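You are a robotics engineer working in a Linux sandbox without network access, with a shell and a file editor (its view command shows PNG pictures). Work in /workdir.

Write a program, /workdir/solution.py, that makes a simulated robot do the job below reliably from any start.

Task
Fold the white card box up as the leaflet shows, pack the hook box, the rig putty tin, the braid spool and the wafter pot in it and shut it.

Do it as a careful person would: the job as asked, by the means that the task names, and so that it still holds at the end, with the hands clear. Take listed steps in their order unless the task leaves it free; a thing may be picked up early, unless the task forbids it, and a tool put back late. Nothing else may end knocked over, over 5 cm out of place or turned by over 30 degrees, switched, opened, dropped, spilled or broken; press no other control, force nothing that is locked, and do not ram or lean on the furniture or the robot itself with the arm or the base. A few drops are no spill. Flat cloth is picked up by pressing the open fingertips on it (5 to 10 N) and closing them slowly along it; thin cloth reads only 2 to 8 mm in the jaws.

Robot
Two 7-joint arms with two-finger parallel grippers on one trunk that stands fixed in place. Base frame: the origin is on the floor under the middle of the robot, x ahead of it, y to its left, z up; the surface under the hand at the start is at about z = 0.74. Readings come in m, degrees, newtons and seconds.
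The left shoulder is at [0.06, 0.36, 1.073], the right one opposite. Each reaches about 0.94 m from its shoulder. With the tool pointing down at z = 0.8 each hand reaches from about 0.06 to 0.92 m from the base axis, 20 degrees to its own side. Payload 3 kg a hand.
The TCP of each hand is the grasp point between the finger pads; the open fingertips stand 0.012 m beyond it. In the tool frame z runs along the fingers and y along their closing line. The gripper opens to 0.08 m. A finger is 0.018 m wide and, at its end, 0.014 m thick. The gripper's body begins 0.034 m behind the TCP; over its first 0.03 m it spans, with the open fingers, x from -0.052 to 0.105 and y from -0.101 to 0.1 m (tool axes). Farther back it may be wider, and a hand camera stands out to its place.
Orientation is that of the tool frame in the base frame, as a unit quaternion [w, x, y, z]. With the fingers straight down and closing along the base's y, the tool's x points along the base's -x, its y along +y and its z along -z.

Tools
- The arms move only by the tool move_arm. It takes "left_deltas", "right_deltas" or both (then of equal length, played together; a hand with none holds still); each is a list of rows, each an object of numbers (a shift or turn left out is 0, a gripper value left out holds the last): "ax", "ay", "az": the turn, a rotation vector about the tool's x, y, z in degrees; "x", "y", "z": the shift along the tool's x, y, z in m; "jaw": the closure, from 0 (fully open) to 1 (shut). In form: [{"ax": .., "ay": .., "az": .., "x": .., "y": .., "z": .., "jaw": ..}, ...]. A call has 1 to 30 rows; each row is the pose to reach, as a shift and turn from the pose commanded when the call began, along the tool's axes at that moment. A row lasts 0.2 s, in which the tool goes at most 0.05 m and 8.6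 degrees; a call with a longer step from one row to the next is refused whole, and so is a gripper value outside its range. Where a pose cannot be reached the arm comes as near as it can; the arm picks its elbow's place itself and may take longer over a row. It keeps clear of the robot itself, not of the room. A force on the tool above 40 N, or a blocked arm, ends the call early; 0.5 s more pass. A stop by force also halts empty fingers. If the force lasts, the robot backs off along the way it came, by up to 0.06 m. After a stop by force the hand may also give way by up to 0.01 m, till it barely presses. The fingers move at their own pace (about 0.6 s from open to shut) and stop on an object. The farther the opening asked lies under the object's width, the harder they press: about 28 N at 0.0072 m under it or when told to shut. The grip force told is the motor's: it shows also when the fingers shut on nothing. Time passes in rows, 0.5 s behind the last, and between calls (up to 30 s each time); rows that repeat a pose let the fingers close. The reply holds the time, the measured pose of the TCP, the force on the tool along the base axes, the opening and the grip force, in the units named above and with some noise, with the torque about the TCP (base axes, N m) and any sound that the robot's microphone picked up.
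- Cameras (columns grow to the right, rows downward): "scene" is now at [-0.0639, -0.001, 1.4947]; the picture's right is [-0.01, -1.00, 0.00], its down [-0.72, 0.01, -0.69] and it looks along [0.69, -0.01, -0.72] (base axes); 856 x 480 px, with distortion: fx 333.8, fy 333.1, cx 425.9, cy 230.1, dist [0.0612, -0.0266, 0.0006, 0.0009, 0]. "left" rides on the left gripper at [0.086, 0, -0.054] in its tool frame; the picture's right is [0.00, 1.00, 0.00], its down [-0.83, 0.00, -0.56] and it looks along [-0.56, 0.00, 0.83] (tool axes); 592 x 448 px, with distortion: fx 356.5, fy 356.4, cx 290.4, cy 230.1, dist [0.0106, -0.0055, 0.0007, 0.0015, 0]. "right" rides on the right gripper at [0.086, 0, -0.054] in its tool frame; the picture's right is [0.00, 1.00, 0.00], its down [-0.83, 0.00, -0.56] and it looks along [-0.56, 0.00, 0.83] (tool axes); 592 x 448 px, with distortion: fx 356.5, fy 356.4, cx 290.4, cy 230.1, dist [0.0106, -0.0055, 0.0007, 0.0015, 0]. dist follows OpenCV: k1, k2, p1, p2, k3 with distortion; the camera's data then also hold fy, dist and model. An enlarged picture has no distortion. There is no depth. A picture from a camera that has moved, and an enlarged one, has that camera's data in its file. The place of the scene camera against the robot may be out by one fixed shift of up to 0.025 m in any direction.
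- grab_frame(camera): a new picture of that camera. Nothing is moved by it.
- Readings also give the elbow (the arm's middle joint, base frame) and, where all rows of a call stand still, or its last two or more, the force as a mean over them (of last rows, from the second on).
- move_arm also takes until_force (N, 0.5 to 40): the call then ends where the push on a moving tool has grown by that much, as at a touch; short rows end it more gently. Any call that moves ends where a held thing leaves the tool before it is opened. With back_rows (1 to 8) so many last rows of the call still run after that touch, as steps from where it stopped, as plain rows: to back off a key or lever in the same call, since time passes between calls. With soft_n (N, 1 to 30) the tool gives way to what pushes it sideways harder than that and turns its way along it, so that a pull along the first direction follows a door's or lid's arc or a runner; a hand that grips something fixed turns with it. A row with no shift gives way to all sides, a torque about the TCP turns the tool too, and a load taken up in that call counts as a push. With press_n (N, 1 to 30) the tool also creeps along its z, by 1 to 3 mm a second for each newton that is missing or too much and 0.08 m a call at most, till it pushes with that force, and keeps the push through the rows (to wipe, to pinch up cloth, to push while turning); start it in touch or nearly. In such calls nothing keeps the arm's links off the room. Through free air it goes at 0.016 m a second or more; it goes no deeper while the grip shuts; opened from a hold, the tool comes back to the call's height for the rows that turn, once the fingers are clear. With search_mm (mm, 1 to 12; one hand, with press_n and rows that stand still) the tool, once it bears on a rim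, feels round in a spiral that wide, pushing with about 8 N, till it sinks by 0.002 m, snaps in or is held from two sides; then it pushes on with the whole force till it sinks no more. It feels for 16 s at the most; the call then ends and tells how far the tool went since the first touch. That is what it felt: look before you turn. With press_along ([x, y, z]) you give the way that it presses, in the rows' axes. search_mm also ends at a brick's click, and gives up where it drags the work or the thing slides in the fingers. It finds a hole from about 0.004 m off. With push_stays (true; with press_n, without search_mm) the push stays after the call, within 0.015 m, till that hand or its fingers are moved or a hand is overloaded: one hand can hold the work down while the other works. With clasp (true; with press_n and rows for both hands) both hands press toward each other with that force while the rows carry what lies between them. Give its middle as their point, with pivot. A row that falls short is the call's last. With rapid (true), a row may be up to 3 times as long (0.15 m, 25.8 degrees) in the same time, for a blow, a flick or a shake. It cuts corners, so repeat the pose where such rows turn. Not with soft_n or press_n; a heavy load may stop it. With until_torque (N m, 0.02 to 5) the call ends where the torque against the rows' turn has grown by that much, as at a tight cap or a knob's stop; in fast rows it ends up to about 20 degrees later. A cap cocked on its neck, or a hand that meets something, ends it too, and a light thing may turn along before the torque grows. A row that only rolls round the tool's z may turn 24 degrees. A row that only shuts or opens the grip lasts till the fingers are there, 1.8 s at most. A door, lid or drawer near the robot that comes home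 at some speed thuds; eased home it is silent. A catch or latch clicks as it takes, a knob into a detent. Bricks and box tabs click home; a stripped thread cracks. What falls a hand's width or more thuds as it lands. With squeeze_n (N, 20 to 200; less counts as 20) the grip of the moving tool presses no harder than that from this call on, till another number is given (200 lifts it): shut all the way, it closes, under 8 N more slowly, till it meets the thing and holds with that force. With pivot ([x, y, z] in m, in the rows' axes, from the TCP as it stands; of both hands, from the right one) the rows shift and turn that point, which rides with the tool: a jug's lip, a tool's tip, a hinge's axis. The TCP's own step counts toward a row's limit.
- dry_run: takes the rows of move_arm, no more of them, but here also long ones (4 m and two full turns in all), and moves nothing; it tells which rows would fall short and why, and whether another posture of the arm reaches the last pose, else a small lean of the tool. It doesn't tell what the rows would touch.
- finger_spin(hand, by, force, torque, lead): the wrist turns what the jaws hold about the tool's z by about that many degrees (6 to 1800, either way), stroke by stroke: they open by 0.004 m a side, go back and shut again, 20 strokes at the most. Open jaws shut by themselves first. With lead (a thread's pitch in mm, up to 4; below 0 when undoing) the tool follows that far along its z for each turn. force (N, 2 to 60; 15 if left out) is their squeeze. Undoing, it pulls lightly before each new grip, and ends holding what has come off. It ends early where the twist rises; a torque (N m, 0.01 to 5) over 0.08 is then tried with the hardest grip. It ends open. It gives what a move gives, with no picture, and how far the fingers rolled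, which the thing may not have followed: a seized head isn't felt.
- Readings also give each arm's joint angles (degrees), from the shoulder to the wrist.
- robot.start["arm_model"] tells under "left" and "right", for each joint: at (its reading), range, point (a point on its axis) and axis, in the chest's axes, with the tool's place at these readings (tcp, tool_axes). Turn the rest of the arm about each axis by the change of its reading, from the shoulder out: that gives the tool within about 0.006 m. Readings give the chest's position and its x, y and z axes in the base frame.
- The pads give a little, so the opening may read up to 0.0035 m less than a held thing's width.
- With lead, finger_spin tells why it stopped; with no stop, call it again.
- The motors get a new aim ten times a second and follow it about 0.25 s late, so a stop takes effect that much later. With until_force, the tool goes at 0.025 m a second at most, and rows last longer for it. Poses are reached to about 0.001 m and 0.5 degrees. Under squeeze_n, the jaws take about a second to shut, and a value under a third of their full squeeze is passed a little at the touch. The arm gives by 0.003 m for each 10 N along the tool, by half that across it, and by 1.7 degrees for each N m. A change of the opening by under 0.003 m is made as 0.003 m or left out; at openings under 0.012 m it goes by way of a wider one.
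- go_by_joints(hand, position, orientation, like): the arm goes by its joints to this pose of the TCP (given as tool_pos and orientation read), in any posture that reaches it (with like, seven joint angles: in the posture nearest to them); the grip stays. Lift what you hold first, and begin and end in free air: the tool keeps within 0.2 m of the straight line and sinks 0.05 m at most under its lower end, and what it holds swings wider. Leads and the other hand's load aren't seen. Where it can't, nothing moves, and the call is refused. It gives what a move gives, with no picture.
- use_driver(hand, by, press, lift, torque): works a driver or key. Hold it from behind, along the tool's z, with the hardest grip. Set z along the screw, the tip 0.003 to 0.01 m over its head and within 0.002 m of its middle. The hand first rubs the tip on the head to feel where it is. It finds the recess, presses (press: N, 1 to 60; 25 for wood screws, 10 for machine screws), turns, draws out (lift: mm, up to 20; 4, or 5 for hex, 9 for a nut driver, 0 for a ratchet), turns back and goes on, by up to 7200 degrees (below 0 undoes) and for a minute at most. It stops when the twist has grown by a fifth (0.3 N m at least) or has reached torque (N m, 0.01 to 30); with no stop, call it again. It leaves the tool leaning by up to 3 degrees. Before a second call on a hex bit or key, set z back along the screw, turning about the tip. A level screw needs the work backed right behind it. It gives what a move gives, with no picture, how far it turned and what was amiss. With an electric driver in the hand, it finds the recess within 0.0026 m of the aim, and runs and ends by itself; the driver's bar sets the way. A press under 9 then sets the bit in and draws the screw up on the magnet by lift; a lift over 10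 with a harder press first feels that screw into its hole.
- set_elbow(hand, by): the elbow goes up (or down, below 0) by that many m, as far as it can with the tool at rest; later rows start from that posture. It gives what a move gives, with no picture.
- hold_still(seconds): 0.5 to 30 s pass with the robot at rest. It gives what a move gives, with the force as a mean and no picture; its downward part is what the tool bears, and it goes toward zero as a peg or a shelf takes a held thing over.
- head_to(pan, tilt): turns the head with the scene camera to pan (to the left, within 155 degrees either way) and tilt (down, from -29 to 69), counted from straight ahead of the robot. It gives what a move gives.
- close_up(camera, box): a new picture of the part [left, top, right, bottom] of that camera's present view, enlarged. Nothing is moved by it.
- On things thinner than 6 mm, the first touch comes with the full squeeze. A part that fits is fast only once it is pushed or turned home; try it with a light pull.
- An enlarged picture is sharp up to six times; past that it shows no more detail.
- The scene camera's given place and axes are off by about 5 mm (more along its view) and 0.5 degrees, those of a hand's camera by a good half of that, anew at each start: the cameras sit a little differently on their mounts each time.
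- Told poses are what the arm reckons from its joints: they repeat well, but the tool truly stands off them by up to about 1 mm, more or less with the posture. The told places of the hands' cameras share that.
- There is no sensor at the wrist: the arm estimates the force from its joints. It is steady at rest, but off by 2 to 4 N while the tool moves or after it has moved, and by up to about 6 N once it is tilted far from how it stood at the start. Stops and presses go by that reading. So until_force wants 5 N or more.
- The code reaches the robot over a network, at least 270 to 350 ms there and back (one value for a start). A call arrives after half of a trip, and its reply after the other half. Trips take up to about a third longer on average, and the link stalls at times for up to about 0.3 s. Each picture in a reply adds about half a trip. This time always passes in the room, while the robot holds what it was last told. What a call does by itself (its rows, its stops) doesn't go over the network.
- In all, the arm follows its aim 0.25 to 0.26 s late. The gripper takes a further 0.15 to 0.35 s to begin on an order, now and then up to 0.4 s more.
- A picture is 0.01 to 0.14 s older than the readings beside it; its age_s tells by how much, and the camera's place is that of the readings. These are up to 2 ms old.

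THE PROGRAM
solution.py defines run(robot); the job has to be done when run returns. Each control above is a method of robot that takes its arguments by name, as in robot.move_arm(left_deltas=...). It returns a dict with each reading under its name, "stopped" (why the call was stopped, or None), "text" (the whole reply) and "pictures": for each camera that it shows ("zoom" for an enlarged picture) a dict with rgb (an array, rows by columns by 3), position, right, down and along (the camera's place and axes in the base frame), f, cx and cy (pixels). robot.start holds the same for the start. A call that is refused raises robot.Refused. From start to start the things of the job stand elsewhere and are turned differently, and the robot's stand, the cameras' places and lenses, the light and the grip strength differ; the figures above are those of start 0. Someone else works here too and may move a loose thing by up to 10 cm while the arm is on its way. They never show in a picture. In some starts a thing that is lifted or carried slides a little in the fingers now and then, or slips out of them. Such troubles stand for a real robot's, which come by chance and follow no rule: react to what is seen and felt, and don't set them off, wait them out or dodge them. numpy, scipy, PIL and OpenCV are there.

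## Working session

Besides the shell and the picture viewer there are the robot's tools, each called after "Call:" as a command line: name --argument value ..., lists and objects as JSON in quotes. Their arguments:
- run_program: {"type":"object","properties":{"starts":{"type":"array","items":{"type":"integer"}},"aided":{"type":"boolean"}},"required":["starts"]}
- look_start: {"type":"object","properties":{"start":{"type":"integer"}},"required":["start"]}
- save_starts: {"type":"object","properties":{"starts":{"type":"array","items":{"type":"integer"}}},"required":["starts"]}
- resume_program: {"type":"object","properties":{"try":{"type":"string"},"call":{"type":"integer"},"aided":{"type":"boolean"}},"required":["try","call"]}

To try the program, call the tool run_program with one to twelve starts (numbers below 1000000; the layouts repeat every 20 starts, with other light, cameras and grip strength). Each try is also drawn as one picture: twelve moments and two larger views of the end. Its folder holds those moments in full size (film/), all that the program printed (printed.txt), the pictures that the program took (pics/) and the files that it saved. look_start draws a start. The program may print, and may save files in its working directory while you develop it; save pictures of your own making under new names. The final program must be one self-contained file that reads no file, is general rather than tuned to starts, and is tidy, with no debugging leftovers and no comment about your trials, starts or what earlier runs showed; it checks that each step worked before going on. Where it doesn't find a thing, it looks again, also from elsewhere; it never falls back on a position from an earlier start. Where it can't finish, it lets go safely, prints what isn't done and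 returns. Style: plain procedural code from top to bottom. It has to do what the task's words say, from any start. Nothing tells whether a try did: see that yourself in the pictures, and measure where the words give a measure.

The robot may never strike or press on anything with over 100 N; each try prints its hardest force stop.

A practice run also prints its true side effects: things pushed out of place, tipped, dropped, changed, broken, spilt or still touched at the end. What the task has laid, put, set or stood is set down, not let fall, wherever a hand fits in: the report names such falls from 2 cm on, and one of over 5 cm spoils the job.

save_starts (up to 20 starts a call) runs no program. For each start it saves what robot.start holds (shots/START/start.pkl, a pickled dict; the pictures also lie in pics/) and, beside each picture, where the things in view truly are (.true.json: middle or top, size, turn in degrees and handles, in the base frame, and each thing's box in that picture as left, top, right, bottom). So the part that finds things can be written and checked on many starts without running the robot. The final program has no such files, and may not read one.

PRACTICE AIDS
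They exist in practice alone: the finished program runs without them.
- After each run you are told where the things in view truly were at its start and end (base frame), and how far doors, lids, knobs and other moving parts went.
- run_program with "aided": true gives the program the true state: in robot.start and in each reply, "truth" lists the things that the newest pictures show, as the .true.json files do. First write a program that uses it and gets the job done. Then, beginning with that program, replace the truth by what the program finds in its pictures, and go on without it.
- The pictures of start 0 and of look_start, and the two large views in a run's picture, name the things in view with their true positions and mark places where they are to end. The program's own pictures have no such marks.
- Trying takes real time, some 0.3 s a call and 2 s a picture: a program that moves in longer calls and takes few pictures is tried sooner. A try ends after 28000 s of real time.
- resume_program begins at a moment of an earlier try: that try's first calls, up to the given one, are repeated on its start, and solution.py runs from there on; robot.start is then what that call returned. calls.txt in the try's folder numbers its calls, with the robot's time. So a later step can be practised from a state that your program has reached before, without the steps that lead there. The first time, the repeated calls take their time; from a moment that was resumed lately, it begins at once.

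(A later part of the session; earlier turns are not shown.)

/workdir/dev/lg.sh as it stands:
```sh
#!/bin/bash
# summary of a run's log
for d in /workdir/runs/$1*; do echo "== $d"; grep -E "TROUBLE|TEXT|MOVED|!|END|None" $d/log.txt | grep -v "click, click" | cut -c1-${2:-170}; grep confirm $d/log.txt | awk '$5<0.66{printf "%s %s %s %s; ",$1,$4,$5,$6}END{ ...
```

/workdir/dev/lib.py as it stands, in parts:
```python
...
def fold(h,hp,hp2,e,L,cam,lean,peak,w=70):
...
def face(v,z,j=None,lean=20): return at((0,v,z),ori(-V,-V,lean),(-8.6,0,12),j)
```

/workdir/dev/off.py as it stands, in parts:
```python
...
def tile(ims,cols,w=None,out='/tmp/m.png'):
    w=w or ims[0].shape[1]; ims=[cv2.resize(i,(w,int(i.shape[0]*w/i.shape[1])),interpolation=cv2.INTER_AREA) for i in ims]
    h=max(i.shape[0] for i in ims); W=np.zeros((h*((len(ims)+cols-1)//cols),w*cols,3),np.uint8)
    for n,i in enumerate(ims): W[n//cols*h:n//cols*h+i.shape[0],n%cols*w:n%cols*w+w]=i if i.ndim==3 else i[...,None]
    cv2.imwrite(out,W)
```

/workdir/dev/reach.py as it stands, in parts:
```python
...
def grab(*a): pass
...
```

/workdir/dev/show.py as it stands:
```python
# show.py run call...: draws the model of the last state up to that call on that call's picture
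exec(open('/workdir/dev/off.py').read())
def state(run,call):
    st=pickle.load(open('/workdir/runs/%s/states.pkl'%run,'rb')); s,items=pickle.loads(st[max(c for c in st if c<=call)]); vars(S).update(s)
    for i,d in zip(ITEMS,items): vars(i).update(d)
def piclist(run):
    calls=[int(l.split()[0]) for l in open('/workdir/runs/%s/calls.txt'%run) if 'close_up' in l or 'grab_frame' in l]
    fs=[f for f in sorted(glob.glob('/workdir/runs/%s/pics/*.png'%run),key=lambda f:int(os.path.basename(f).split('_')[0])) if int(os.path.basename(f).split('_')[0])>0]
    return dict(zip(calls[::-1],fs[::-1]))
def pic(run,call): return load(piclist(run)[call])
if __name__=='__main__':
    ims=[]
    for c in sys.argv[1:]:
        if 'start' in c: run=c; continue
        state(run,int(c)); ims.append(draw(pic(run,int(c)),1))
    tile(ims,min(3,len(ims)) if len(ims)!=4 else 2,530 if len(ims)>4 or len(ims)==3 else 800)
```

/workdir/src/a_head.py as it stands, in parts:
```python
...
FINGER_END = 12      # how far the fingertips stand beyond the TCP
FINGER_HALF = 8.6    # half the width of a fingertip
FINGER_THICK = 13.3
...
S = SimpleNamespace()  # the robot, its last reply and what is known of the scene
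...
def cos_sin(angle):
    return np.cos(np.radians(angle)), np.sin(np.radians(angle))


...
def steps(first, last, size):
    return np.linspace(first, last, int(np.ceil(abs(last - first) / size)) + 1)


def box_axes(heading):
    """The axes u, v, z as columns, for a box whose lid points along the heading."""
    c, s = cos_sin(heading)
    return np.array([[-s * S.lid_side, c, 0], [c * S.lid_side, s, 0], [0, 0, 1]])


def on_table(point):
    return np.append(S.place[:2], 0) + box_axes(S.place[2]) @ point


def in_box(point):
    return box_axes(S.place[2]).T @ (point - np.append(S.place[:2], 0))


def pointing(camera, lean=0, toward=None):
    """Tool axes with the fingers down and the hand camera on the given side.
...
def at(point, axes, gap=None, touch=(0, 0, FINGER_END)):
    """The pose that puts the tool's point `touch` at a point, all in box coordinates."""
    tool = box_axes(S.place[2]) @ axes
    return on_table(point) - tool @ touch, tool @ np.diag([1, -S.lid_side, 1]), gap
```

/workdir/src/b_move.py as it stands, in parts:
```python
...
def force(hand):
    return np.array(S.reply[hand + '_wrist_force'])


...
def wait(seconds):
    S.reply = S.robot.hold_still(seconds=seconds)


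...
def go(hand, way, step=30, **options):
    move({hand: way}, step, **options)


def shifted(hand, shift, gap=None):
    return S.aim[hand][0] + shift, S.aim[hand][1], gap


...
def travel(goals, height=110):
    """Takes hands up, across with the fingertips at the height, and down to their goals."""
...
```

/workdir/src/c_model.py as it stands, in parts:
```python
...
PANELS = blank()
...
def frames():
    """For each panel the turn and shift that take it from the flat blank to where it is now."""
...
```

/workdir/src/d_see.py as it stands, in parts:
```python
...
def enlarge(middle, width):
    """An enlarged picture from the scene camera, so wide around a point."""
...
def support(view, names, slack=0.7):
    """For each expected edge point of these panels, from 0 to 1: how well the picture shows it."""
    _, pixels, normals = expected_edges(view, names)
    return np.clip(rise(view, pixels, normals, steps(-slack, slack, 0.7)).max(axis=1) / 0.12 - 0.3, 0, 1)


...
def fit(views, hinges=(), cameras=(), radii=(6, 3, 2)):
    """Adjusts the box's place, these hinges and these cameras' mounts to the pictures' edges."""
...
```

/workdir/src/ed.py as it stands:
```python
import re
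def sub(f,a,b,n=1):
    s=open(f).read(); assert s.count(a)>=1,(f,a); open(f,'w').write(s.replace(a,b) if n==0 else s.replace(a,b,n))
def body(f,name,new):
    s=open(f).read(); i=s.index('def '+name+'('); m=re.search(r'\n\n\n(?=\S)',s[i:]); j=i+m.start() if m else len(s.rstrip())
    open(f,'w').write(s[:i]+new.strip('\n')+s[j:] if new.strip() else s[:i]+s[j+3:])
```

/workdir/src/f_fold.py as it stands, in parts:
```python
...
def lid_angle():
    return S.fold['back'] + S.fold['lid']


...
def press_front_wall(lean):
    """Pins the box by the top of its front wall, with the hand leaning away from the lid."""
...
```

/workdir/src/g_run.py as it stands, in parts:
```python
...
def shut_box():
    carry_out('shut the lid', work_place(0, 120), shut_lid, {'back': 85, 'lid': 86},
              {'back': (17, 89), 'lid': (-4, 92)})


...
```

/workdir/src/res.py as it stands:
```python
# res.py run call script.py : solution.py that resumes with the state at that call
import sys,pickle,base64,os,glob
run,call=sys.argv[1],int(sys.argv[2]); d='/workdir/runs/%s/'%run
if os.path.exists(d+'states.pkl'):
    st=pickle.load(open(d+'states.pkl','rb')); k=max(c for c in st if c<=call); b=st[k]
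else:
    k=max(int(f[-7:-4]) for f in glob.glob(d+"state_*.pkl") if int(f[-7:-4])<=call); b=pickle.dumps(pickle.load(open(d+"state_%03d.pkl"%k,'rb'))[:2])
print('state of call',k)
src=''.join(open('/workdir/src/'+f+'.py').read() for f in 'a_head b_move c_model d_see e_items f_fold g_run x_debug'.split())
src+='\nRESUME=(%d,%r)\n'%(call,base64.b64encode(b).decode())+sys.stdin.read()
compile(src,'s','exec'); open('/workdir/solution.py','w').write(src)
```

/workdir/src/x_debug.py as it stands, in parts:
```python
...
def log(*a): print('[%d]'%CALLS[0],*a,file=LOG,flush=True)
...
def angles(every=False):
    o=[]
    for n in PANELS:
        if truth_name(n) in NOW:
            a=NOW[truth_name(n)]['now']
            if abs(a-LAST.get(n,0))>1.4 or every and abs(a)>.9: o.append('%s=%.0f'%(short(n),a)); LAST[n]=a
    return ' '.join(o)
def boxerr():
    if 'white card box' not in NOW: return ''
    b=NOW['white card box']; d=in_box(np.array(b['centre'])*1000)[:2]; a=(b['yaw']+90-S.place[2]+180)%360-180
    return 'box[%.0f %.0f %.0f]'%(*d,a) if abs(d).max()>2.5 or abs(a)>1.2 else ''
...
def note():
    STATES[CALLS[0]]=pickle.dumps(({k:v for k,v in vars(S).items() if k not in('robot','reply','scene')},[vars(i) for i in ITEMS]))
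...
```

```bash
cd /workdir; dev/lg.sh 075 150; grep -E "LOOK" runs/075_start110/log.txt | cut -c1-170 | tail -16; grep -E "shut_lid|swing|TROUBLE" runs/075_start110/log.txt | cut -c1-200 | head -32; echo; grep -E "shut_lid|swing|TROUBLE" runs/075_start115/log.txt | cut -c1-200 | tail -16
```

```text
== /workdir/runs/075_start101
[56] TEXT stopped in row 7 (right hand): the held thing left the tool; the commanded pose is now the measured one
[56] TROUBLE stopped in row 7 (right hand): the held thing left the tool; the commanded pose 
[357] item put_in left braid spool None err ([0.578, 0.038, 0.809], 'dz -5', '')
[394] MOVED hook box [-1.  6.  0.] in move_arm ['shut_lid', 'shut_box']
[408] END cpu 32
[339] 78 0.50 put_in; 

== /workdir/runs/075_start107
[418] LOOK t=1056 [639.2   7.6 -89.7] err [1.2 0.6 0.3] sup 0.96 back=89 lid=93 flap=87 be+=86(90!) w+=93 be-=86 w-=95
[418] END cpu 28
[351] 77 0.47 put_in; [387] 105 0.64 put_in; 

== /workdir/runs/075_start110
[374] MOVED white card box [-1. 10.  0.] in move_arm ['shut_lid', 'shut_box']
[374] MOVED hook box [-1. 10.  0.] in move_arm ['shut_lid', 'shut_box']
[374] MOVED rig putty tin [-1. 11.  0.] in move_arm ['shut_lid', 'shut_box']
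[374] MOVED braid spool [-1. 10.  0.] in move_arm ['shut_lid', 'shut_box']
[374] MOVED wafter pot [-1. 11.  0.] in move_arm ['shut_lid', 'shut_box']
[376] MOVED rig putty tin [ 2. -3.  5.] in move_arm ['shut_lid', 'shut_box']
[376] MOVED braid spool [ 2. -3.  5.] in move_arm ['shut_lid', 'shut_box']
[377] TEXT stopped in row 11 (right hand): the force on the tool passed its limit at 42 N (the readings are from after th
[377] TROUBLE stopped in row 11 (right hand): the force on the tool passed its limit at 42 N (
[385] LOOK t=986 [488.6   8.9 -89.6] err [-1.4 -2.1  0.4] sup 0.92 back=47 lid=37 flap=50 be+=87 w+=92 be-=87 w-=99(94!)
[393] TEXT stopped in row 25 (right hand): the force on the tool passed its limit at 43 N (the readings are from after th
[393] TROUBLE stopped in row 25 (right hand): the force on the tool passed its limit at 43 N (
[401] LOOK t=1024 [488.4   9.9 -89.7] err [-1.6 -1.1  0.3] sup 0.91 back=48 lid=38 flap=51 be+=86 w+=92 be-=87 w-=99(93!)
[409] TEXT stopped in row 24 (right hand): the force on the tool passed its limit at 43 N (the readings are from after th
[409] TROUBLE stopped in row 24 (right hand): the force on the tool passed its limit at 43 N (
[417] LOOK t=1062 [488.6  10.2 -89.7] err [-1.4 -1.8  0.3] sup 0.91 back=49 lid=37 flap=51 be+=87 w+=91 be-=87 w-=99(92!)
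[425] TEXT stopped in row 24 (right hand): the force on the tool passed its limit at 43 N (the readings are from after th
[425] TROUBLE stopped in row 24 (right hand): the force on the tool passed its limit at 43 N (
[433] LOOK t=1099 [488.6  10.7 -89.7] err [-1.4 -1.3  0.3] sup 0.92 back=49 lid=37 flap=51 be+=86 w+=90 be-=87 w-=99(91!)
[441] TEXT stopped in row 24 (right hand): the force on the tool passed its limit at 44 N (the readings are from after th
[441] TROUBLE stopped in row 24 (right hand): the force on the tool passed its limit at 44 N (
[449] LOOK t=1139 [487.8  12.3 -89.3] err [-1.2 -1.7  0.7] sup 0.92 back=49 lid=37 flap=51 be+=87 w+=90 be-=87 w-=97(91!)
[449] TROUBLE could not shut the lid
[452] END cpu 36
[300] 126 0.46 put_in; [319] 74 0.61 put_in; [355] 111 0.60 put_in; 

== /workdir/runs/075_start115
[24] TEXT stopped in row 4 (right hand): the held thing left the tool; the commanded pose is now the measured one
[24] TROUBLE stopped in row 4 (right hand): the held thing left the tool; the commanded pose 
[342] TEXT stopped in row 5 (left hand): the held thing left the tool; the commanded pose is now the measured one
[342] TROUBLE stopped in row 5 (left hand): the held thing left the tool; the commanded pose i
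[424] LOOK t=1037 [545.7   7.  -89.2] err [ 0.7  1.  -0.2] sup 0.99 back=88 lid=95 flap=74(86!) be+=86(90!) w+=93 be-=86 w-=95
[424] END cpu 34
[323] 73 0.54 put_in; [357] 106 0.52 put_in; 

[198] LOOK t=505 [464.5 -11.  -89.7] err [-1.5 -2.   0.3] sup 0.98 be+=86 be-=86
[209] LOOK t=528 [464.2 139.1 -89.5] err [-2.8 -1.9  0.5] sup 0.97 be+=86 be-=86
[226] LOOK t=583 [462.3 140.9 -89.3] err [-2.7 -2.1  0.7] sup 0.95 be+=86 w+=94 be-=86
[242] LOOK t=636 [461.1 142.7 -89.9] err [-1.9 -2.3  0.1] sup 0.96 be+=85 w+=94 be-=86 w-=95
[257] LOOK t=686 [458.7 144.9 -89.7] err [-2.3 -2.1  0.3] sup 0.96 flap=61 be+=85 w+=94 be-=86 w-=95
[269] LOOK t=710 [488.4  -0.6 -89.6] err [-1.6 -1.6  0.4] sup 0.97 flap=62 be+=85 w+=94 be-=85 w-=96
[287] LOOK t=757 [488.5  -1.5 -89.5] err [-1.5 -1.5  0.5] sup 0.96 back=30 flap=61 be+=85 w+=94 be-=86 w-=96
[309] LOOK t=810 [488.6  -1.6 -89.5] err [-1.4 -1.6  0.5] sup 0.93 back=30 flap=61 be+=86 w+=93 be-=86 w-=96
[328] LOOK t=855 [488.7  -1.6 -89.5] err [-1.3 -1.6  0.5] sup 0.94 back=30 flap=61 be+=86 w+=93 be-=86 w-=96
[346] LOOK t=889 [488.7  -1.6 -89.5] err [-1.3 -1.6  0.5] sup 0.93 back=30 flap=61 be+=86 w+=93 be-=86 w-=96
[364] LOOK t=925 [488.7  -1.6 -89.6] err [-1.3 -1.6  0.4] sup 0.93 back=30 flap=61 be+=86 w+=93 be-=86 w-=96
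[385] LOOK t=986 [488.6   8.9 -89.6] err [-1.4 -2.1  0.4] sup 0.92 back=47 lid=37 flap=50 be+=87 w+=92 be-=87 w-=99(94!)
[401] LOOK t=1024 [488.4   9.9 -89.7] err [-1.6 -1.1  0.3] sup 0.91 back=48 lid=38 flap=51 be+=86 w+=92 be-=87 w-=99(93!)
[417] LOOK t=1062 [488.6  10.2 -89.7] err [-1.4 -1.8  0.3] sup 0.91 back=49 lid=37 flap=51 be+=87 w+=91 be-=87 w-=99(92!)
[433] LOOK t=1099 [488.6  10.7 -89.7] err [-1.4 -1.3  0.3] sup 0.92 back=49 lid=37 flap=51 be+=86 w+=90 be-=87 w-=99(91!)
[449] LOOK t=1139 [487.8  12.3 -89.3] err [-1.2 -1.7  0.7] sup 0.92 back=49 lid=37 flap=51 be+=87 w+=90 be-=87 w-=97(91!)
[367]   press_front_wall<shut_lid F [ -0. -83.  74.] F[ 1. -0. -1.] o40  
[368]   press_front_wall<shut_lid F [ -0. -83.  62.] F[ 4. -2. 14.] o40  
[371]   shut_lid<shut_box F [ -0. -83.  62.] F[ 2. -4. 14.] o40 L [  0. 333.  40.] F[-1.  3.  0.] o80  
[373]   swing<shut_lid F [ -0. -83.  62.] F[ 3. -3. 13.] o40 L [ 0. 72. 71.] F[-0.  5.  0.] o80  back=90 lid=46 be+=90 be-=90
[374] MOVED white card box [-1. 10.  0.] in move_arm ['shut_lid', 'shut_box']
[374] MOVED hook box [-1. 10.  0.] in move_arm ['shut_lid', 'shut_box']
[374] MOVED rig putty tin [-1. 11.  0.] in move_arm ['shut_lid', 'shut_box']
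[374] MOVED braid spool [-1. 10.  0.] in move_arm ['shut_lid', 'shut_box']
[374] MOVED wafter pot [-1. 11.  0.] in move_arm ['shut_lid', 'shut_box']
[374]   shut_lid<shut_box F [  -0. -168.   71.] F[1. 0. 0.] o50 L [ 0. 72. 71.] F[1. 2. 2.] o80 box[-0 -12 -0] lid=41
[375]   swing<shut_lid L [-0. 62. 55.] F[1. 2. 3.] o80 box[-0 -18 -0] lid=62
[376] MOVED rig putty tin [ 2. -3.  5.] in move_arm ['shut_lid', 'shut_box']
[376] MOVED braid spool [ 2. -3.  5.] in move_arm ['shut_lid', 'shut_box']
[376]   shut_lid<shut_box F [ -2. -91.  68.] F[  3. -25.  11.] o50 L [-2. 68. 58.] F[ 1. 19. 11.] o78 box[-1 -16 -0] back=84 lid=68 flap=77
[377]   swing<shut_lid F [ -2. -94.  66.] F[ 2. -5. -1.] o50 L [-4. 68. 59.] F[-1.  5.  4.] o80 box[-1 -13 -0] lid=66 flap=70
[377] TROUBLE stopped in row 11 (right hand): the force on the tool passed its limit at 42 N (
[388]   press_front_wall<shut_lid F [ -0. -84.  74.] F[ 1. -2. -1.] o40  back=47 be+=86 be-=87
[389]   press_front_wall<shut_lid F [  0. -83.  62.] F[ 1. -3. 15.] o40  
[392]   shut_lid<shut_box F [  0. -83.  62.] F[ 1. -2. 14.] o40 L [  0. 218. 151.] F[0. 1. 2.] o80  lid=37 flap=50
[393]   swing<shut_lid F [ -1. -84.  62.] F[4. 1. 4.] o40 L [-3. 78. 91.] F[0. 1. 2.] o80  back=75 lid=53 be+=88 be-=89
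[393] TROUBLE stopped in row 25 (right hand): the force on the tool passed its limit at 43 N (
[404]   press_front_wall<shut_lid F [ -0. -83.  74.] F[ 2. -0. -0.] o40  back=48 be+=86 be-=87
[405]   press_front_wall<shut_lid F [ -1. -83.  62.] F[ 4. -3. 15.] o40  
[408]   shut_lid<shut_box F [ -1. -83.  62.] F[ 5. -2. 15.] o40 L [  0. 212. 155.] F[1. 2. 1.] o80  lid=37
[409]   swing<shut_lid F [ -1. -83.  63.] F[ 1. -2.  0.] o40 L [-3. 81. 89.] F[0. 3. 2.] o80  back=75 lid=54 be+=88 be-=89 w-=92
[409] TROUBLE stopped in row 24 (right hand): the force on the tool passed its limit at 43 N (
[420]   press_front_wall<shut_lid F [ -0. -83.  74.] F[ 1. -1. -2.] o40  back=48 be+=86 be-=87
[421]   press_front_wall<shut_lid F [  0. -83.  62.] F[ 2. -4. 14.] o40  
[424]   shut_lid<shut_box F [  0. -83.  62.] F[ 2. -2. 15.] o40 L [  0. 212. 155.] F[0. 0. 0.] o80  lid=38
[425]   swing<shut_lid F [ -1. -83.  62.] F[ 2. -4.  3.] o40 L [-2. 80. 89.] F[1. 1. 1.] o80  back=75 lid=54 be+=88 be-=89
[425] TROUBLE stopped in row 24 (right hand): the force on the tool passed its limit at 43 N (
[436]   press_front_wall<shut_lid F [  0. -83.  73.] F[ 2. -2.  2.] o40  back=48 be+=86 be-=87

[24] TROUBLE stopped in row 4 (right hand): the held thing left the tool; the commanded pose 
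[342] TROUBLE stopped in row 5 (left hand): the held thing left the tool; the commanded pose i
[405]   press_front_wall<shut_lid F [  0. -84.  73.] F[0. 1. 1.] o40  
[406]   press_front_wall<shut_lid F [ -0. -84.  62.] F[ 1. -0. 11.] o40  
[409]   shut_lid<shut_box F [ -0. -84.  62.] F[ 1. -1. 12.] o40 L [  0. 335.  37.] F[-1.  1.  2.] o80  flap=69
[411]   swing<shut_lid F [  0. -84.  62.] F[ 2. -0. 10.] o40 L [ 0. 71. 71.] F[-0.  4.  2.] o80  back=90 lid=49 flap=62 be+=90 be-=90
[412]   shut_lid<shut_box F [   0. -168.   71.] F[-0.  0.  0.] o50 L [-0. 71. 71.] F[-1.  3.  3.] o80  lid=47
[413]   swing<shut_lid L [-0. 61. 55.] F[-1.  3.  4.] o80 box[1 -4 0] lid=68
[414]   shut_lid<shut_box F [ -0. -86.  63.] F[-0. -4. -2.] o50 L [-0. 62. 57.] F[ 1.  5. 11.] o80 box[-0 -4 0] lid=65 flap=98
[415]   swing<shut_lid F [ -0. -86.  64.] F[ 1. -4.  0.] o50 L [-0. 61. 46.] F[1. 4. 4.] o80 box[-0 -4 0] back=87 lid=83 flap=108
[416]   shut_lid<shut_box F [   0. -115.   76.] F[0. 0. 1.] o50 L [-0. 60. 46.] F[0. 2. 3.] o80 box[-0 -3 0] flap=92
[417]   swing<shut_lid L [-0. 59. 36.] F[-1.  1.  4.] o80 box[-0 -3 0] lid=92 flap=88
[418]   shut_lid<shut_box L [-0. 59. 33.] F[-1.  1.  5.] o80 box[-0 -3 0] lid=94 flap=86
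[420]   shut_lid<shut_box L [-0. 60. 95.] F[-0.  1.  1.] o80 box[-0 -3 0] 
```

View /workdir/runs/075_start110/film.png

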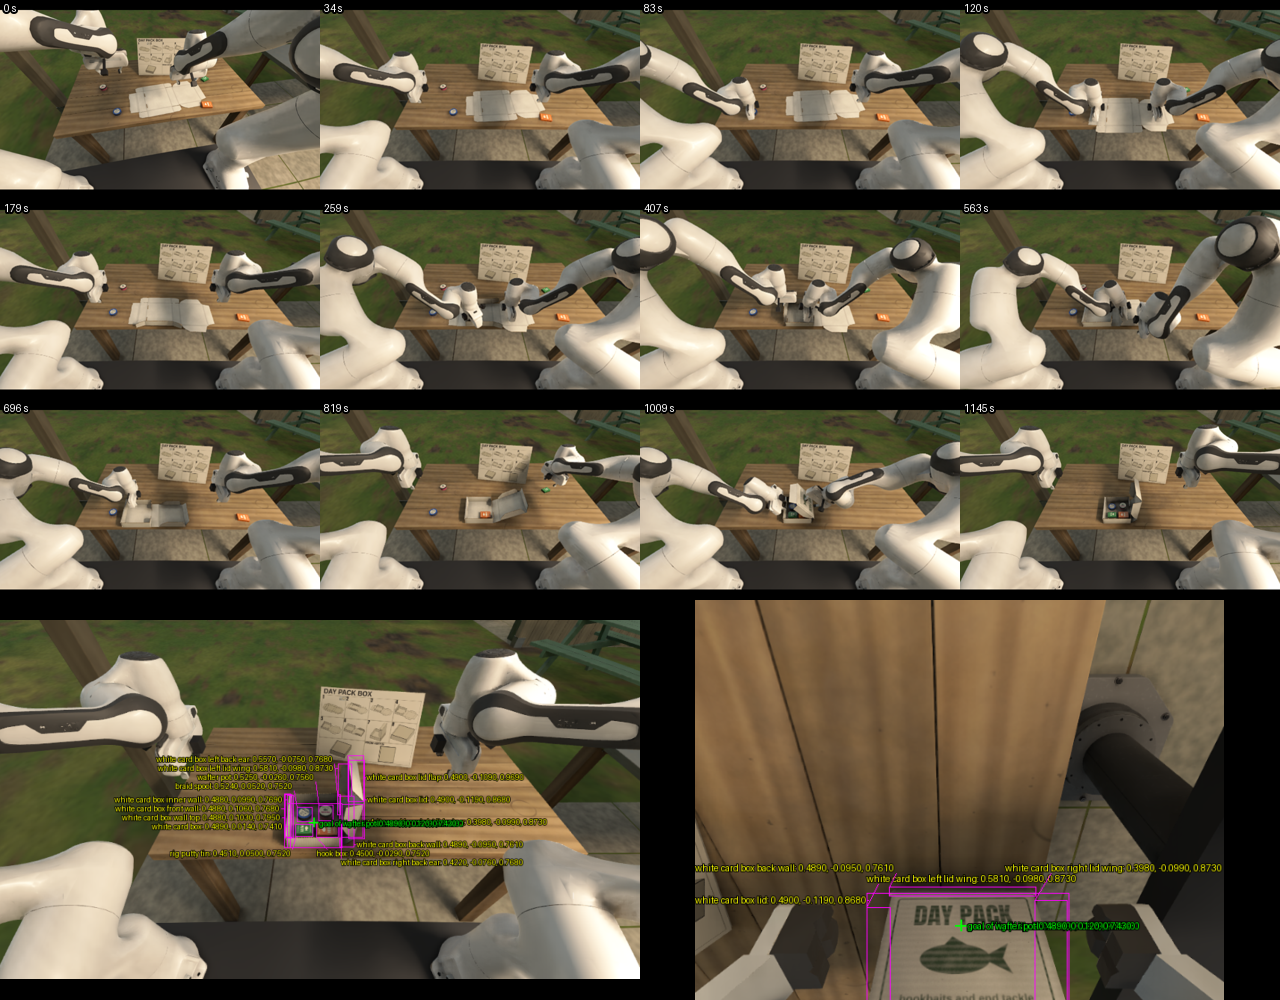

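```bash
cd /workdir/src; cp f_fold.py /tmp/f_fold_075.py; python3 - <<'E'
from ed import *
body('f_fold.py','lid_point','''
def lid_point(angle, reach=152, off=0):
    """A point on the outside of the lid, so far from its hinge and off its face.

    The angle is that of the lid to the table: the back wall comes up first, then the lid turns on it."""
    (c, s), (back_c, back_s) = cos_sin(angle), cos_sin(min(angle, 90))
    return np.array([0, 91.5 + 53.1 * back_c + reach * c + (1.5 + off) * s,
                     1.5 + 53.1 * back_s + reach * s - (1.5 + off) * c])
''')
body('f_fold.py','behind_lid','''
def on_lid(angle, point, lean):
    """The pose of the open hand with one fingertip at a point of the lid and the other toward its hinge."""
    axes, (c, s) = pointing(U, lean, toward=V), cos_sin(angle)
    touch = min(((0, -y * np.sign(axes[1, 1]), FINGER_END) for y in (40, 40 + FINGER_THICK)),
                key=lambda corner: (0, s, -c) @ axes @ corner)
    return at(point, axes, 80, touch)


def pushing(angle, reach=None):
    """Near the lid's free end, where it takes too little force to slide the box."""
    point = lid_point(angle, reach or np.interp(angle, (45, 100, 140), (158, 150, 140)))
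    return on_lid(angle, point, np.interp(angle, (15, 35, 125, 170), (35, 45, 45, 0)))


def bracing(angle, off=0):
    """Near the lid's hinge, with the other finger behind the back wall."""
    point = lid_point(angle, 66, off)
    return on_lid(angle, point, np.degrees(np.arccos((93.5 - point[1]) / 80)))
''')
body('f_fold.py','shut_lid','''
def shut_lid():
    """Swings the lid over with one hand while the other pushes the flap in behind the front wall."""
    def before_flap(v, z):
        return at((0, v, z), pointing(-V, 20), 50, (-FINGER_HALF, 0, FINGER_END))

    away = box_axes(S.place[2]) @ (0, -30, 12)
    if lid_angle() < 160:
        lid_axes, lid_origin = frames()['lid']
        first = max(a for a in range(14, 139)
                    if a == 14 or (lid_origin - on_table(lid_point(a))) @ lid_axes[:, 2] > 35)
        if lid_angle() < 125:
            press_front_wall(40)
        else:
            travel({S.front: before_flap(-175, 74)}, S.overhead)
        travel({S.back: pushing(first, 215)}, S.overhead)
        go(S.back, [pushing(first)], 10)
        go(S.back, [pushing(angle) for angle in steps(first, 139, 3)])
        go(S.front, [shifted(S.front, away), before_flap(-175, 74)])
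        go(S.back, [pushing(angle) for angle in steps(139, 160, 2)] + [pushing(160, 66), bracing(160)], 8)
        go(S.front, [before_flap(-125, 73)], 10)
        go(S.front, [before_flap(v, z) for v, z in ((-110, 73), (-100, 72), (-90, 68), (-83, 67), (-77, 67))], 3)
        go(S.back, [bracing(angle) for angle in steps(160, 170, 1)])
        go(S.front, [shifted(S.front, away)], 5)
    else:
        travel({S.back: pushing(150, 66)}, S.overhead)
        go(S.back, [bracing(160), bracing(170)], 5)
    go(S.back, [bracing(angle) for angle in steps(170, 180, 1)] + [bracing(180, -off) for off in (1, 2, 3, 3, 3)])
    wait(3)
    go(S.back, [bracing(180, off) for off in (0, 4, 8, 12, 20, 40, 60)])
    S.fold.update({'back': 89, 'lid': 92, 'flap': 87})
''')
E
cd ..; python3 dev/reach.py 520 80 -1 | grep shut; python3 dev/reach.py 372 0 1 | grep shut; cd src; python3 res.py 075_start110 364 <<'E'
def main():
    shut_box()
E
```

```text
shut far 535 574 err 0 gap (63, 'mx', 'hand') margin (21, 'l', 2)
shut far 399 448 err 0 gap (63, 'hand', 'mx') margin (25, 'l', 4)
state of call 364
```

Call:
resume_program --try "075_start110" --call 364 --aided true

```text
start 110: the program ran to its end; ended at 1049 s after 44 calls; force stops 1, the hardest at 44 N; side effects: none; picture: runs/076_start110/film.png
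truly, at the start (base frame, m): white card box middle [0.558, -0.105, 0.741], turned -177.0 degrees; hook box middle [0.434, -0.446, 0.749], turned -9.0 degrees; white card box inside top [0.558, -0.107, 0.743], turned -177.0 degrees; rig putty tin middle [0.701, -0.541, 0.749], turned -156.0 degrees; braid spool middle [0.478, 0.182, 0.749], turned -112.0 degrees; wafter pot middle [0.736, 0.302, 0.753], turned -78.0 degrees; white card box right back ear middle [0.442, -0.23, 0.741], turned to 0.0 degrees (shut 90.0, open 0.0); white card box right lid wing middle [0.459, -0.346, 0.741], turned to 0.0 degrees (shut 90.0, open 0.0); white card box back wall middle [0.565, -0.223, 0.741], turned to -0.0 degrees (shut 90.0, open 0.0); white card box lid middle [0.571, -0.336, 0.741], turned to 0.0 degrees (shut 90.0, open 0.0); white card box right side middle [0.435, -0.112, 0.741], turned to 0.0 degrees (shut 90.0, open 0.0); white card box lid flap middle [0.577, -0.444, 0.741], turned to 0.0 degrees (shut 90.0, open 0.0); white card box inner wall middle [0.547, 0.072, 0.741], turned to 0.0 degrees (shut 90.0, open 0.0); white card box left lid wing middle [0.684, -0.333, 0.741], turned to 0.0 degrees (shut 90.0, open 0.0); white card box left back ear middle [0.687, -0.215, 0.741], turned to 0.0 degrees (shut 90.0, open 0.0); white card box wall top middle [0.549, 0.043, 0.741], turned to -0.0 degrees (shut 90.0, open 0.0)
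truly, at the end (base frame, m): white card box middle [0.49, 0.016, 0.741], turned -179.0 degrees; hook box middle [0.452, -0.026, 0.752], turned 1.0 degrees; rig putty tin middle [0.452, 0.051, 0.752], turned -179.0 degrees; braid spool middle [0.524, 0.055, 0.752], turned -125.0 degrees; wafter pot middle [0.527, -0.025, 0.756], turned -93.0 degrees; white card box wall top middle [0.489, 0.105, 0.795], turned to 86.7 degrees (shut 90.0, open 0.0); white card box front wall middle [0.489, 0.108, 0.768], turned to 89.5 degrees (shut 90.0, open 0.0); white card box inner wall middle [0.489, 0.101, 0.769], turned to 92.6 degrees (shut 90.0, open 0.0); white card box lid flap middle [0.489, 0.096, 0.766], turned to 85.4 degrees (shut 90.0, open 0.0); white card box back wall middle [0.491, -0.076, 0.768], turned to 87.8 degrees (shut 90.0, open 0.0); white card box left back ear middle [0.558, -0.071, 0.768], turned to 89.5 degrees (shut 90.0, open 0.0); white card box right back ear middle [0.424, -0.073, 0.768], turned to 89.5 degrees (shut 90.0, open 0.0); white card box lid middle [0.49, 0.009, 0.791], turned to 94.4 degrees (shut 90.0, open 0.0); white card box left side middle [0.586, 0.017, 0.768], turned to 90.7 degrees (shut 90.0, open 0.0); white card box left lid wing middle [0.581, 0.013, 0.77], turned to 92.7 degrees (shut 90.0, open 0.0); white card box right side middle [0.394, 0.015, 0.768], turned to 90.7 degrees (shut 90.0, open 0.0)
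truly, parts that move: white card box right back ear turns from 90 (shut) to 0 (open) degrees: 0 at the start, -40.6 to 145.9 on the way, 89.5 at the end; white card box right lid wing turns from 90 (shut) to 0 (open) degrees: 0 at the start, 0 to 160.8 on the way, 94 at the end; white card box back wall turns from 90 (shut) to 0 (open) degrees: -0 at the start, -0.3 to 90.5 on the way, 87.8 at the end; white card box lid turns from 90 (shut) to 0 (open) degrees: 0 at the start, -0.5 to 94.4 on the way, 94.4 at the end; white card box right side turns from 90 (shut) to 0 (open) degrees: 0 at the start, 0 to 149.9 on the way, 90.7 at the end; white card box lid flap turns from 90 (shut) to 0 (open) degrees: 0 at the start, 0 to 116 on the way, 85.4 at the end; white card box inner wall turns from 90 (shut) to 0 (open) degrees: 0 at the start, 0 to 109.6 on the way, 92.6 at the end; white card box left lid wing turns from 90 (shut) to 0 (open) degrees: 0 at the start, 0 to 159 on the way, 92.7 at the end
Trying again: stopped in row 11 (right hand): the force on the tool passed its limit at 44 N (the readings are from after the stop); the commanded pose is now the measured one
```

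```bash
cd /workdir; cat runs/076*/log.txt | cut -c1-200 | grep -v MOVED
```

```text
[367] confirm left 338 0.85 press_front_wall
[368]   press_front_wall<shut_lid F [ -0. -83.  73.] F[ 1. -1.  1.] o40  fron=90 top=87 inne=92 back=30 flap=62 s+=89 be+=86 s-=90 fe-=90 be-=86
[369]   press_front_wall<shut_lid F [  0. -84.  62.] F[ 2. -3. 13.] o40  
[372]   shut_lid<shut_box F [ -0. -84.  62.] F[ 2. -4. 15.] o40 L [ -0. 333.  40.] F[1. 2. 1.] o80  w+=95 w-=94
[374]   shut_lid<shut_box F [ -0. -83.  62.] F[ 3. -3. 14.] o40 L [  0.  33. 121.] F[0. 2. 1.] o80  back=90 lid=48 be+=90
[375]   shut_lid<shut_box F [   0. -183.   71.] F[-0. -2. -0.] o50 box[-1 -14 -0] lid=45
[376]   shut_lid<shut_box L [ 0. 62. 54.] F[1. 4. 1.] o80 box[1 -24 1] lid=59 be-=90
[377]   shut_lid<shut_box F [   0. -133.   70.] F[ 1. -1. -0.] o50 L [ 0. 62. 55.] F[1. 4. 2.] o80 box[1 -24 1] 
[378]   shut_lid<shut_box F [ -2. -93.  68.] F[  3. -28.  10.] o50 L [-2. 68. 58.] F[ 2. 19. 12.] o78 box[-1 -16 -0] back=84 lid=68 flap=71
[379] TEXT stopped in row 11 (right hand): the force on the tool passed its limit at 44 N (the readings are from after th
[379]   shut_lid<shut_box F [ -3. -94.  66.] F[ 1. -4. -1.] o50 L [-3. 68. 59.] F[1. 2. 2.] o80 box[-1 -14 -0] lid=66 flap=69
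[379] TROUBLE stopped in row 11 (right hand): the force on the tool passed its limit at 44 N (
[380]   set_gap<back_off F [ -3. -95.  66.] F[ 2. -4. -1.] o60 L [-4. 69. 59.] F[1. 2. 3.] o80 box[-1 -13 -0] 
[381]   back_off<back_off F [  -3. -109.  103.] F[ 3. -2. -1.] o60 L [-3. 68. 59.] F[0. 3. 4.] o80 box[-1 -13 -0] lid=65 flap=44
[382]   set_gap<back_off L [-4. 68. 59.] F[0. 2. 4.] o80 box[-1 -13 -0] 
[383]   back_off<back_off L [-3. 92. 90.] F[ 1.  2. -1.] o80 box[-1 -14 -0] back=75 lid=49 be+=88
[387] LOOK t=987 [489.1   9.7 -89.2] err [-0.9 -2.3  0.8] sup 0.93 back=47 lid=36 flap=50 be+=86 w+=92 be-=87 w-=99(94!)
[389] confirm left 254 0.65 press_front_wall
[390]   press_front_wall<shut_lid F [  0. -84.  73.] F[ 1. -1.  0.] o40  back=47 be+=86 be-=87
[391]   press_front_wall<shut_lid F [ -0. -83.  62.] F[ 4. -2. 18.] o40  
[394]   shut_lid<shut_box F [ -0. -83.  62.] F[ 4. -2. 19.] o40 L [  1. 222. 150.] F[0. 2. 1.] o80  lid=36 flap=50
[395]   shut_lid<shut_box F [ -0. -83.  62.] F[ 3. -2. 15.] o40 L [ -0.  32. 127.] F[ 3.  2. 15.] o80  back=80 lid=58 be+=99 w-=92
[396]   shut_lid<shut_box F [  -0. -182.   72.] F[1. 1. 0.] o50  back=82
[397]   shut_lid<shut_box L [ 0. 62. 54.] F[-0.  2.  1.] o80 box[-1 -6 0] back=90 lid=68 be+=90 be-=90
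[398]   shut_lid<shut_box F [   0. -133.   70.] F[-0. -2.  1.] o50 L [ 0. 62. 54.] F[0. 2. 2.] o80 box[-1 -6 0] 
[399]   shut_lid<shut_box F [ -0. -88.  64.] F[ 1. -9. -0.] o50 L [-0. 65. 58.] F[4. 8. 7.] o80 box[-1 -6 0] back=88 lid=65 flap=91
[400]   shut_lid<shut_box F [ -1. -85.  64.] F[ 0. -2. -1.] o50 L [-0. 61. 47.] F[2. 3. 5.] o80 box[-1 -6 0] lid=80 flap=116
[401]   shut_lid<shut_box F [   0. -114.   76.] F[ 0. -2.  0.] o50 L [-1. 60. 46.] F[0. 3. 3.] o80 box[-1 -6 0] lid=81 flap=93
[402]   shut_lid<shut_box L [-0. 60. 33.] F[1. 1. 4.] o80 box[-1 -6 0] lid=94 flap=85
[404]   shut_lid<shut_box L [ 0. 59. 94.] F[-0.  2. -1.] o80 box[-1 -6 0] 
[408] LOOK t=1048 [490.   14.6 -89. ] err [-0.  -1.4 -0. ] sup 0.97 back=88 lid=95 flap=87 be+=86 w+=92 be-=87 w-=99
[408] END cpu 5
```

```bash
cd /workdir/src; python3 res.py 075_start110 364 <<'E'
class Done(Exception): pass
_go=go
def go(hand,way,*a,**k):
    if hand==S.front and len(way)==1 and abs(in_box(way[0][0])[1]+137)<6 and S.aim[S.back][0][2]<90:
        v=enlarge(on_table((0,0,50)),500); log('pic',boxerr(),angles(True)); note(); grab(S.front); grab(S.back); raise Done
    _go(hand,way,*a,**k)
def main():
    try: shut_lid()
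    except Done: pass
E
```

```text
state of call 364
```

Call:
resume_program --try "075_start110" --call 364 --aided true

```text
start 110: the program ran to its end; ended at 965 s after 15 calls; force stops 0; side effects: dp box lid is still touched; picture: runs/077_start110/film.png
truly, at the start (base frame, m): white card box middle [0.558, -0.105, 0.741], turned -177.0 degrees; hook box middle [0.434, -0.446, 0.749], turned -9.0 degrees; white card box inside top [0.558, -0.107, 0.743], turned -177.0 degrees; rig putty tin middle [0.701, -0.541, 0.749], turned -156.0 degrees; braid spool middle [0.478, 0.182, 0.749], turned -112.0 degrees; wafter pot middle [0.736, 0.302, 0.753], turned -78.0 degrees; white card box right back ear middle [0.442, -0.23, 0.741], turned to 0.0 degrees (shut 90.0, open 0.0); white card box right lid wing middle [0.459, -0.346, 0.741], turned to 0.0 degrees (shut 90.0, open 0.0); white card box back wall middle [0.565, -0.223, 0.741], turned to -0.0 degrees (shut 90.0, open 0.0); white card box lid middle [0.571, -0.336, 0.741], turned to 0.0 degrees (shut 90.0, open 0.0); white card box right side middle [0.435, -0.112, 0.741], turned to 0.0 degrees (shut 90.0, open 0.0); white card box lid flap middle [0.577, -0.444, 0.741], turned to 0.0 degrees (shut 90.0, open 0.0); white card box inner wall middle [0.547, 0.072, 0.741], turned to 0.0 degrees (shut 90.0, open 0.0); white card box left lid wing middle [0.684, -0.333, 0.741], turned to 0.0 degrees (shut 90.0, open 0.0); white card box left back ear middle [0.687, -0.215, 0.741], turned to 0.0 degrees (shut 90.0, open 0.0); white card box wall top middle [0.549, 0.043, 0.741], turned to -0.0 degrees (shut 90.0, open 0.0)
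truly, at the end (base frame, m): white card box middle [0.488, 0.017, 0.741], turned -180.0 degrees; hook box middle [0.45, -0.026, 0.752], turned 1.0 degrees; rig putty tin middle [0.451, 0.053, 0.752], turned -179.0 degrees; wafter pot middle [0.525, -0.022, 0.756], turned -93.0 degrees; white card box back wall middle [0.489, -0.074, 0.768], turned to 90.4 degrees (shut 90.0, open 0.0); white card box left back ear middle [0.556, -0.07, 0.768], turned to 90.0 degrees (shut 90.0, open 0.0); white card box right back ear middle [0.421, -0.071, 0.768], turned to 90.0 degrees (shut 90.0, open 0.0); white card box lid middle [0.488, 0.003, 0.835], turned to 61.4 degrees (shut 90.0, open 0.0); white card box wall top middle [0.488, 0.106, 0.795], turned to 86.7 degrees (shut 90.0, open 0.0); white card box front wall middle [0.488, 0.109, 0.768], turned to 89.5 degrees (shut 90.0, open 0.0); white card box lid flap middle [0.488, 0.097, 0.864], turned to 61.1 degrees (shut 90.0, open 0.0); white card box inner wall middle [0.488, 0.102, 0.769], turned to 92.5 degrees (shut 90.0, open 0.0); white card box right front ear middle [0.42, 0.105, 0.768], turned to 89.6 degrees (shut 90.0, open 0.0); white card box left lid wing middle [0.579, 0.016, 0.819], turned to 94.0 degrees (shut 90.0, open 0.0); white card box right lid wing middle [0.398, 0.015, 0.819], turned to 95.1 degrees (shut 90.0, open 0.0); white card box left side middle [0.585, 0.018, 0.768], turned to 89.8 degrees (shut 90.0, open 0.0)
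truly, parts that move: white card box right back ear turns from 90 (shut) to 0 (open) degrees: 0 at the start, 0 to 90 on the way, 90 at the end; white card box right lid wing turns from 90 (shut) to 0 (open) degrees: 0 at the start, 0 to 95.2 on the way, 95.1 at the end; white card box back wall turns from 90 (shut) to 0 (open) degrees: -0 at the start, -0 to 90.5 on the way, 90.4 at the end; white card box lid turns from 90 (shut) to 0 (open) degrees: 0 at the start, -0.5 to 62.2 on the way, 61.4 at the end; white card box right side turns from 90 (shut) to 0 (open) degrees: 0 at the start, 0 to 89.1 on the way, 89.1 at the end; white card box lid flap turns from 90 (shut) to 0 (open) degrees: 0 at the start, 0 to 62.8 on the way, 61.1 at the end; white card box inner wall turns from 90 (shut) to 0 (open) degrees: 0 at the start, 0 to 92.5 on the way, 92.5 at the end; white card box left lid wing turns from 90 (shut) to 0 (open) degrees: 0 at the start, 0 to 94 on the way, 94 at the end
```

```bash
cd /workdir; tail -4 runs/077*/log.txt | cut -c1-200; python3 - <<'E'
exec(open('/workdir/dev/show.py').read().split("if __name__")[0])
fs=sorted(glob.glob('/workdir/runs/077_start110/pics/*.png'))[-3:]; print(fs)
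tile([cv2.imread(f) for f in fs],2,800)
E
```

```text
[376] MOVED wafter pot [-1.  9.  0.] in move_arm ['shut_lid', 'main']
[376]   shut_lid<main L [-0. 61. 54.] F[1. 2. 3.] o80 box[1 -19 -0] lid=62 be+=90 be-=90
[377] pic box[1 -19 -0] fron=90 top=87 inne=92 back=90 lid=61 flap=61 fe+=90 be+=90 fe-=90 be-=90
[379] END cpu 0
['/workdir/runs/077_start110/pics/433_zoom.png', '/workdir/runs/077_start110/pics/434_left.png', '/workdir/runs/077_start110/pics/435_right.png']
```

View /tmp/m.png

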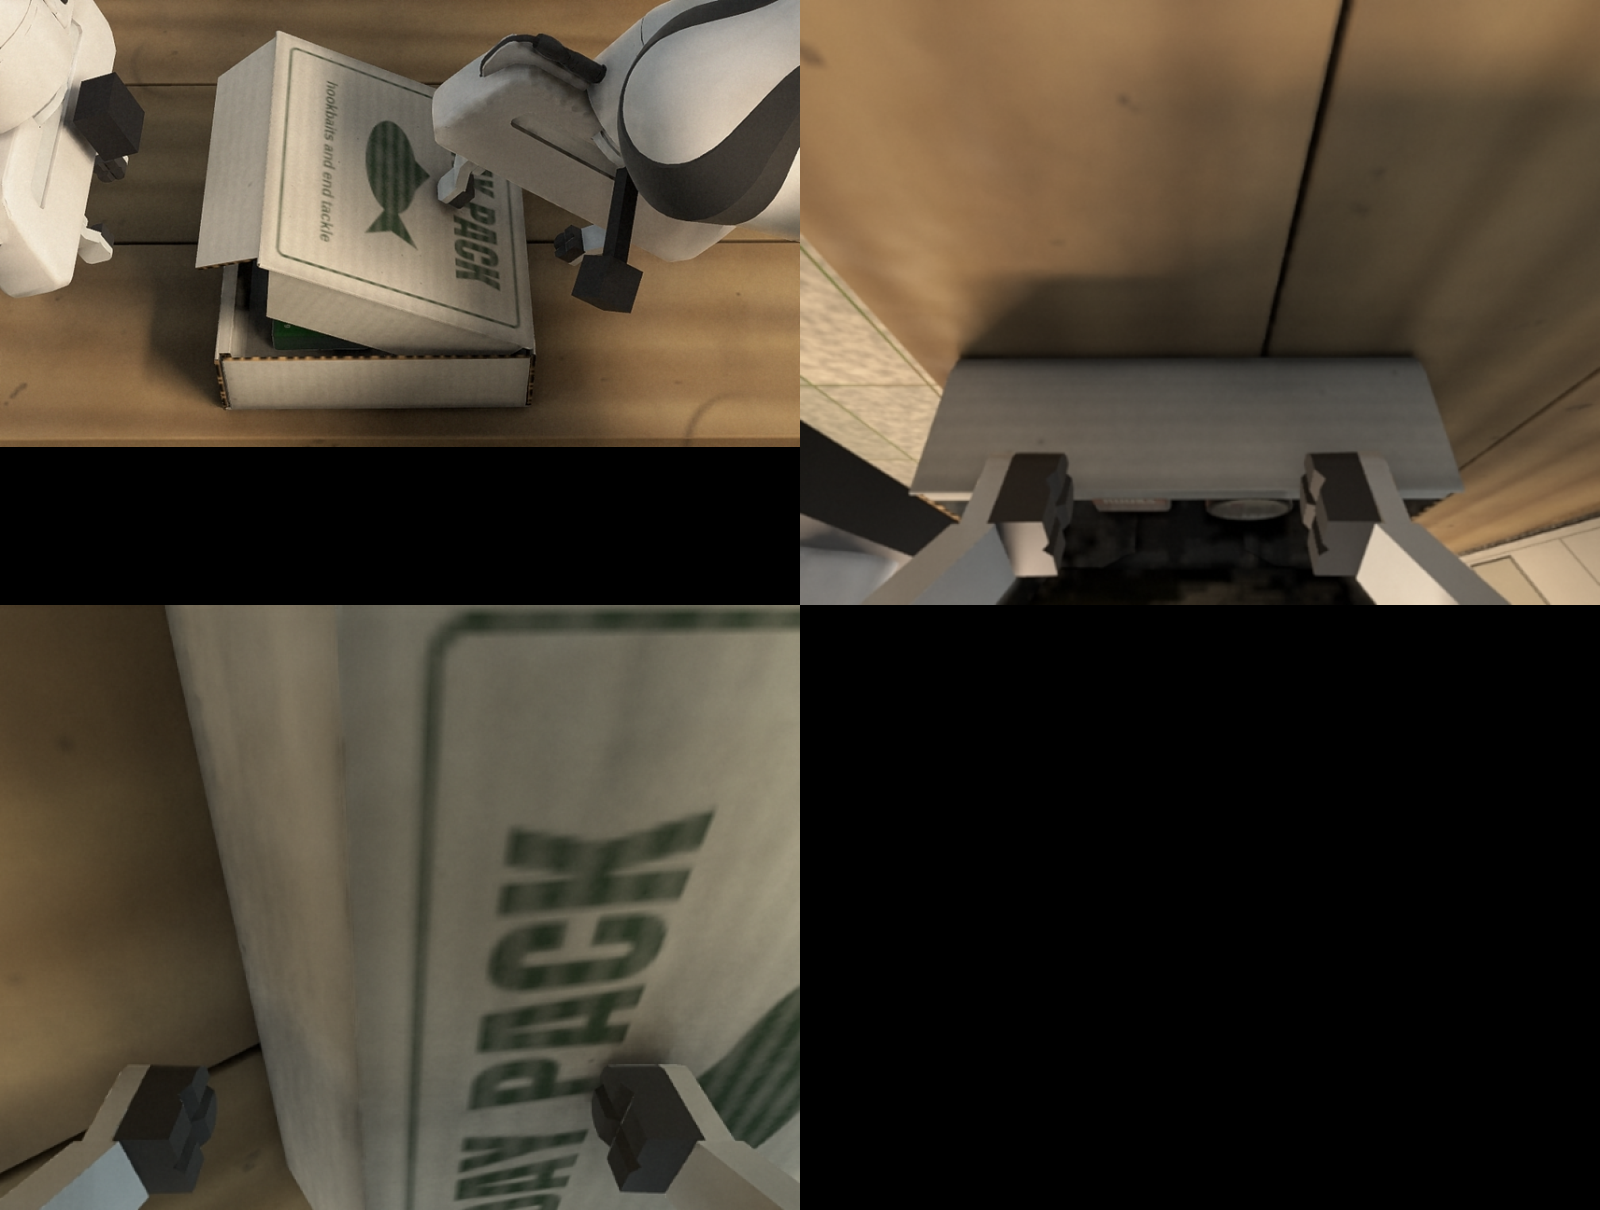

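```bash
cd /workdir/src; python3 - <<'E'
from ed import *
sub('f_fold.py','def shut_lid():','''def follow_slide():
    """With the lid held half shut: finds the box again, and says how far the lid's spring has slid it."""
    def score(slide):
        S.place = start - slide * box_axes(start[2])[:, 1]
        S.fold.update({'back': 90, 'lid': 69.5 - 0.42 * slide})
        return support(view, PANELS, 2.1).mean()

    view, start = enlarge(on_table((0, 80, 50)), 780), S.place
    score(max(range(-8, 46, 2), key=score))
    fit([view], ['lid', 'flap'])
    return np.linalg.norm(S.place[:2] - start[:2])


def shut_lid():''')
sub('f_fold.py',"""        go(S.back, [pushing(angle) for angle in steps(139, 160, 2)] + [pushing(160, 66), bracing(160)], 8)
""","""        go(S.back, [pushing(angle) for angle in steps(139, 160, 3)] + [pushing(160, 66), bracing(160)], 12)
        for _ in range(4):
            slide = follow_slide()
            go(S.back, [bracing(160)], 4)
            if slide < 4:
                break
""")
sub('f_fold.py',"where it takes too little force to slide the box.","where it takes little force.")
open('x_debug.py','a').write('''
_fs0=follow_slide
def follow_slide():
    r=_fs0(); b=NOW.get('white card box'); log('slide %.1f'%r,'err',b and np.r_[S.place[:2]-np.array(b['centre'][:2])*1000,(S.place[2]-b['yaw']-90+180)%360-180],'lid %.0f flap %.0f'%(S.fold['lid'],S.fold['flap']),angles(True)); return r
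''')
E
python3 res.py 075_start110 364 <<'E'
def main():
    shut_box()
E
```

```text
state of call 364
```

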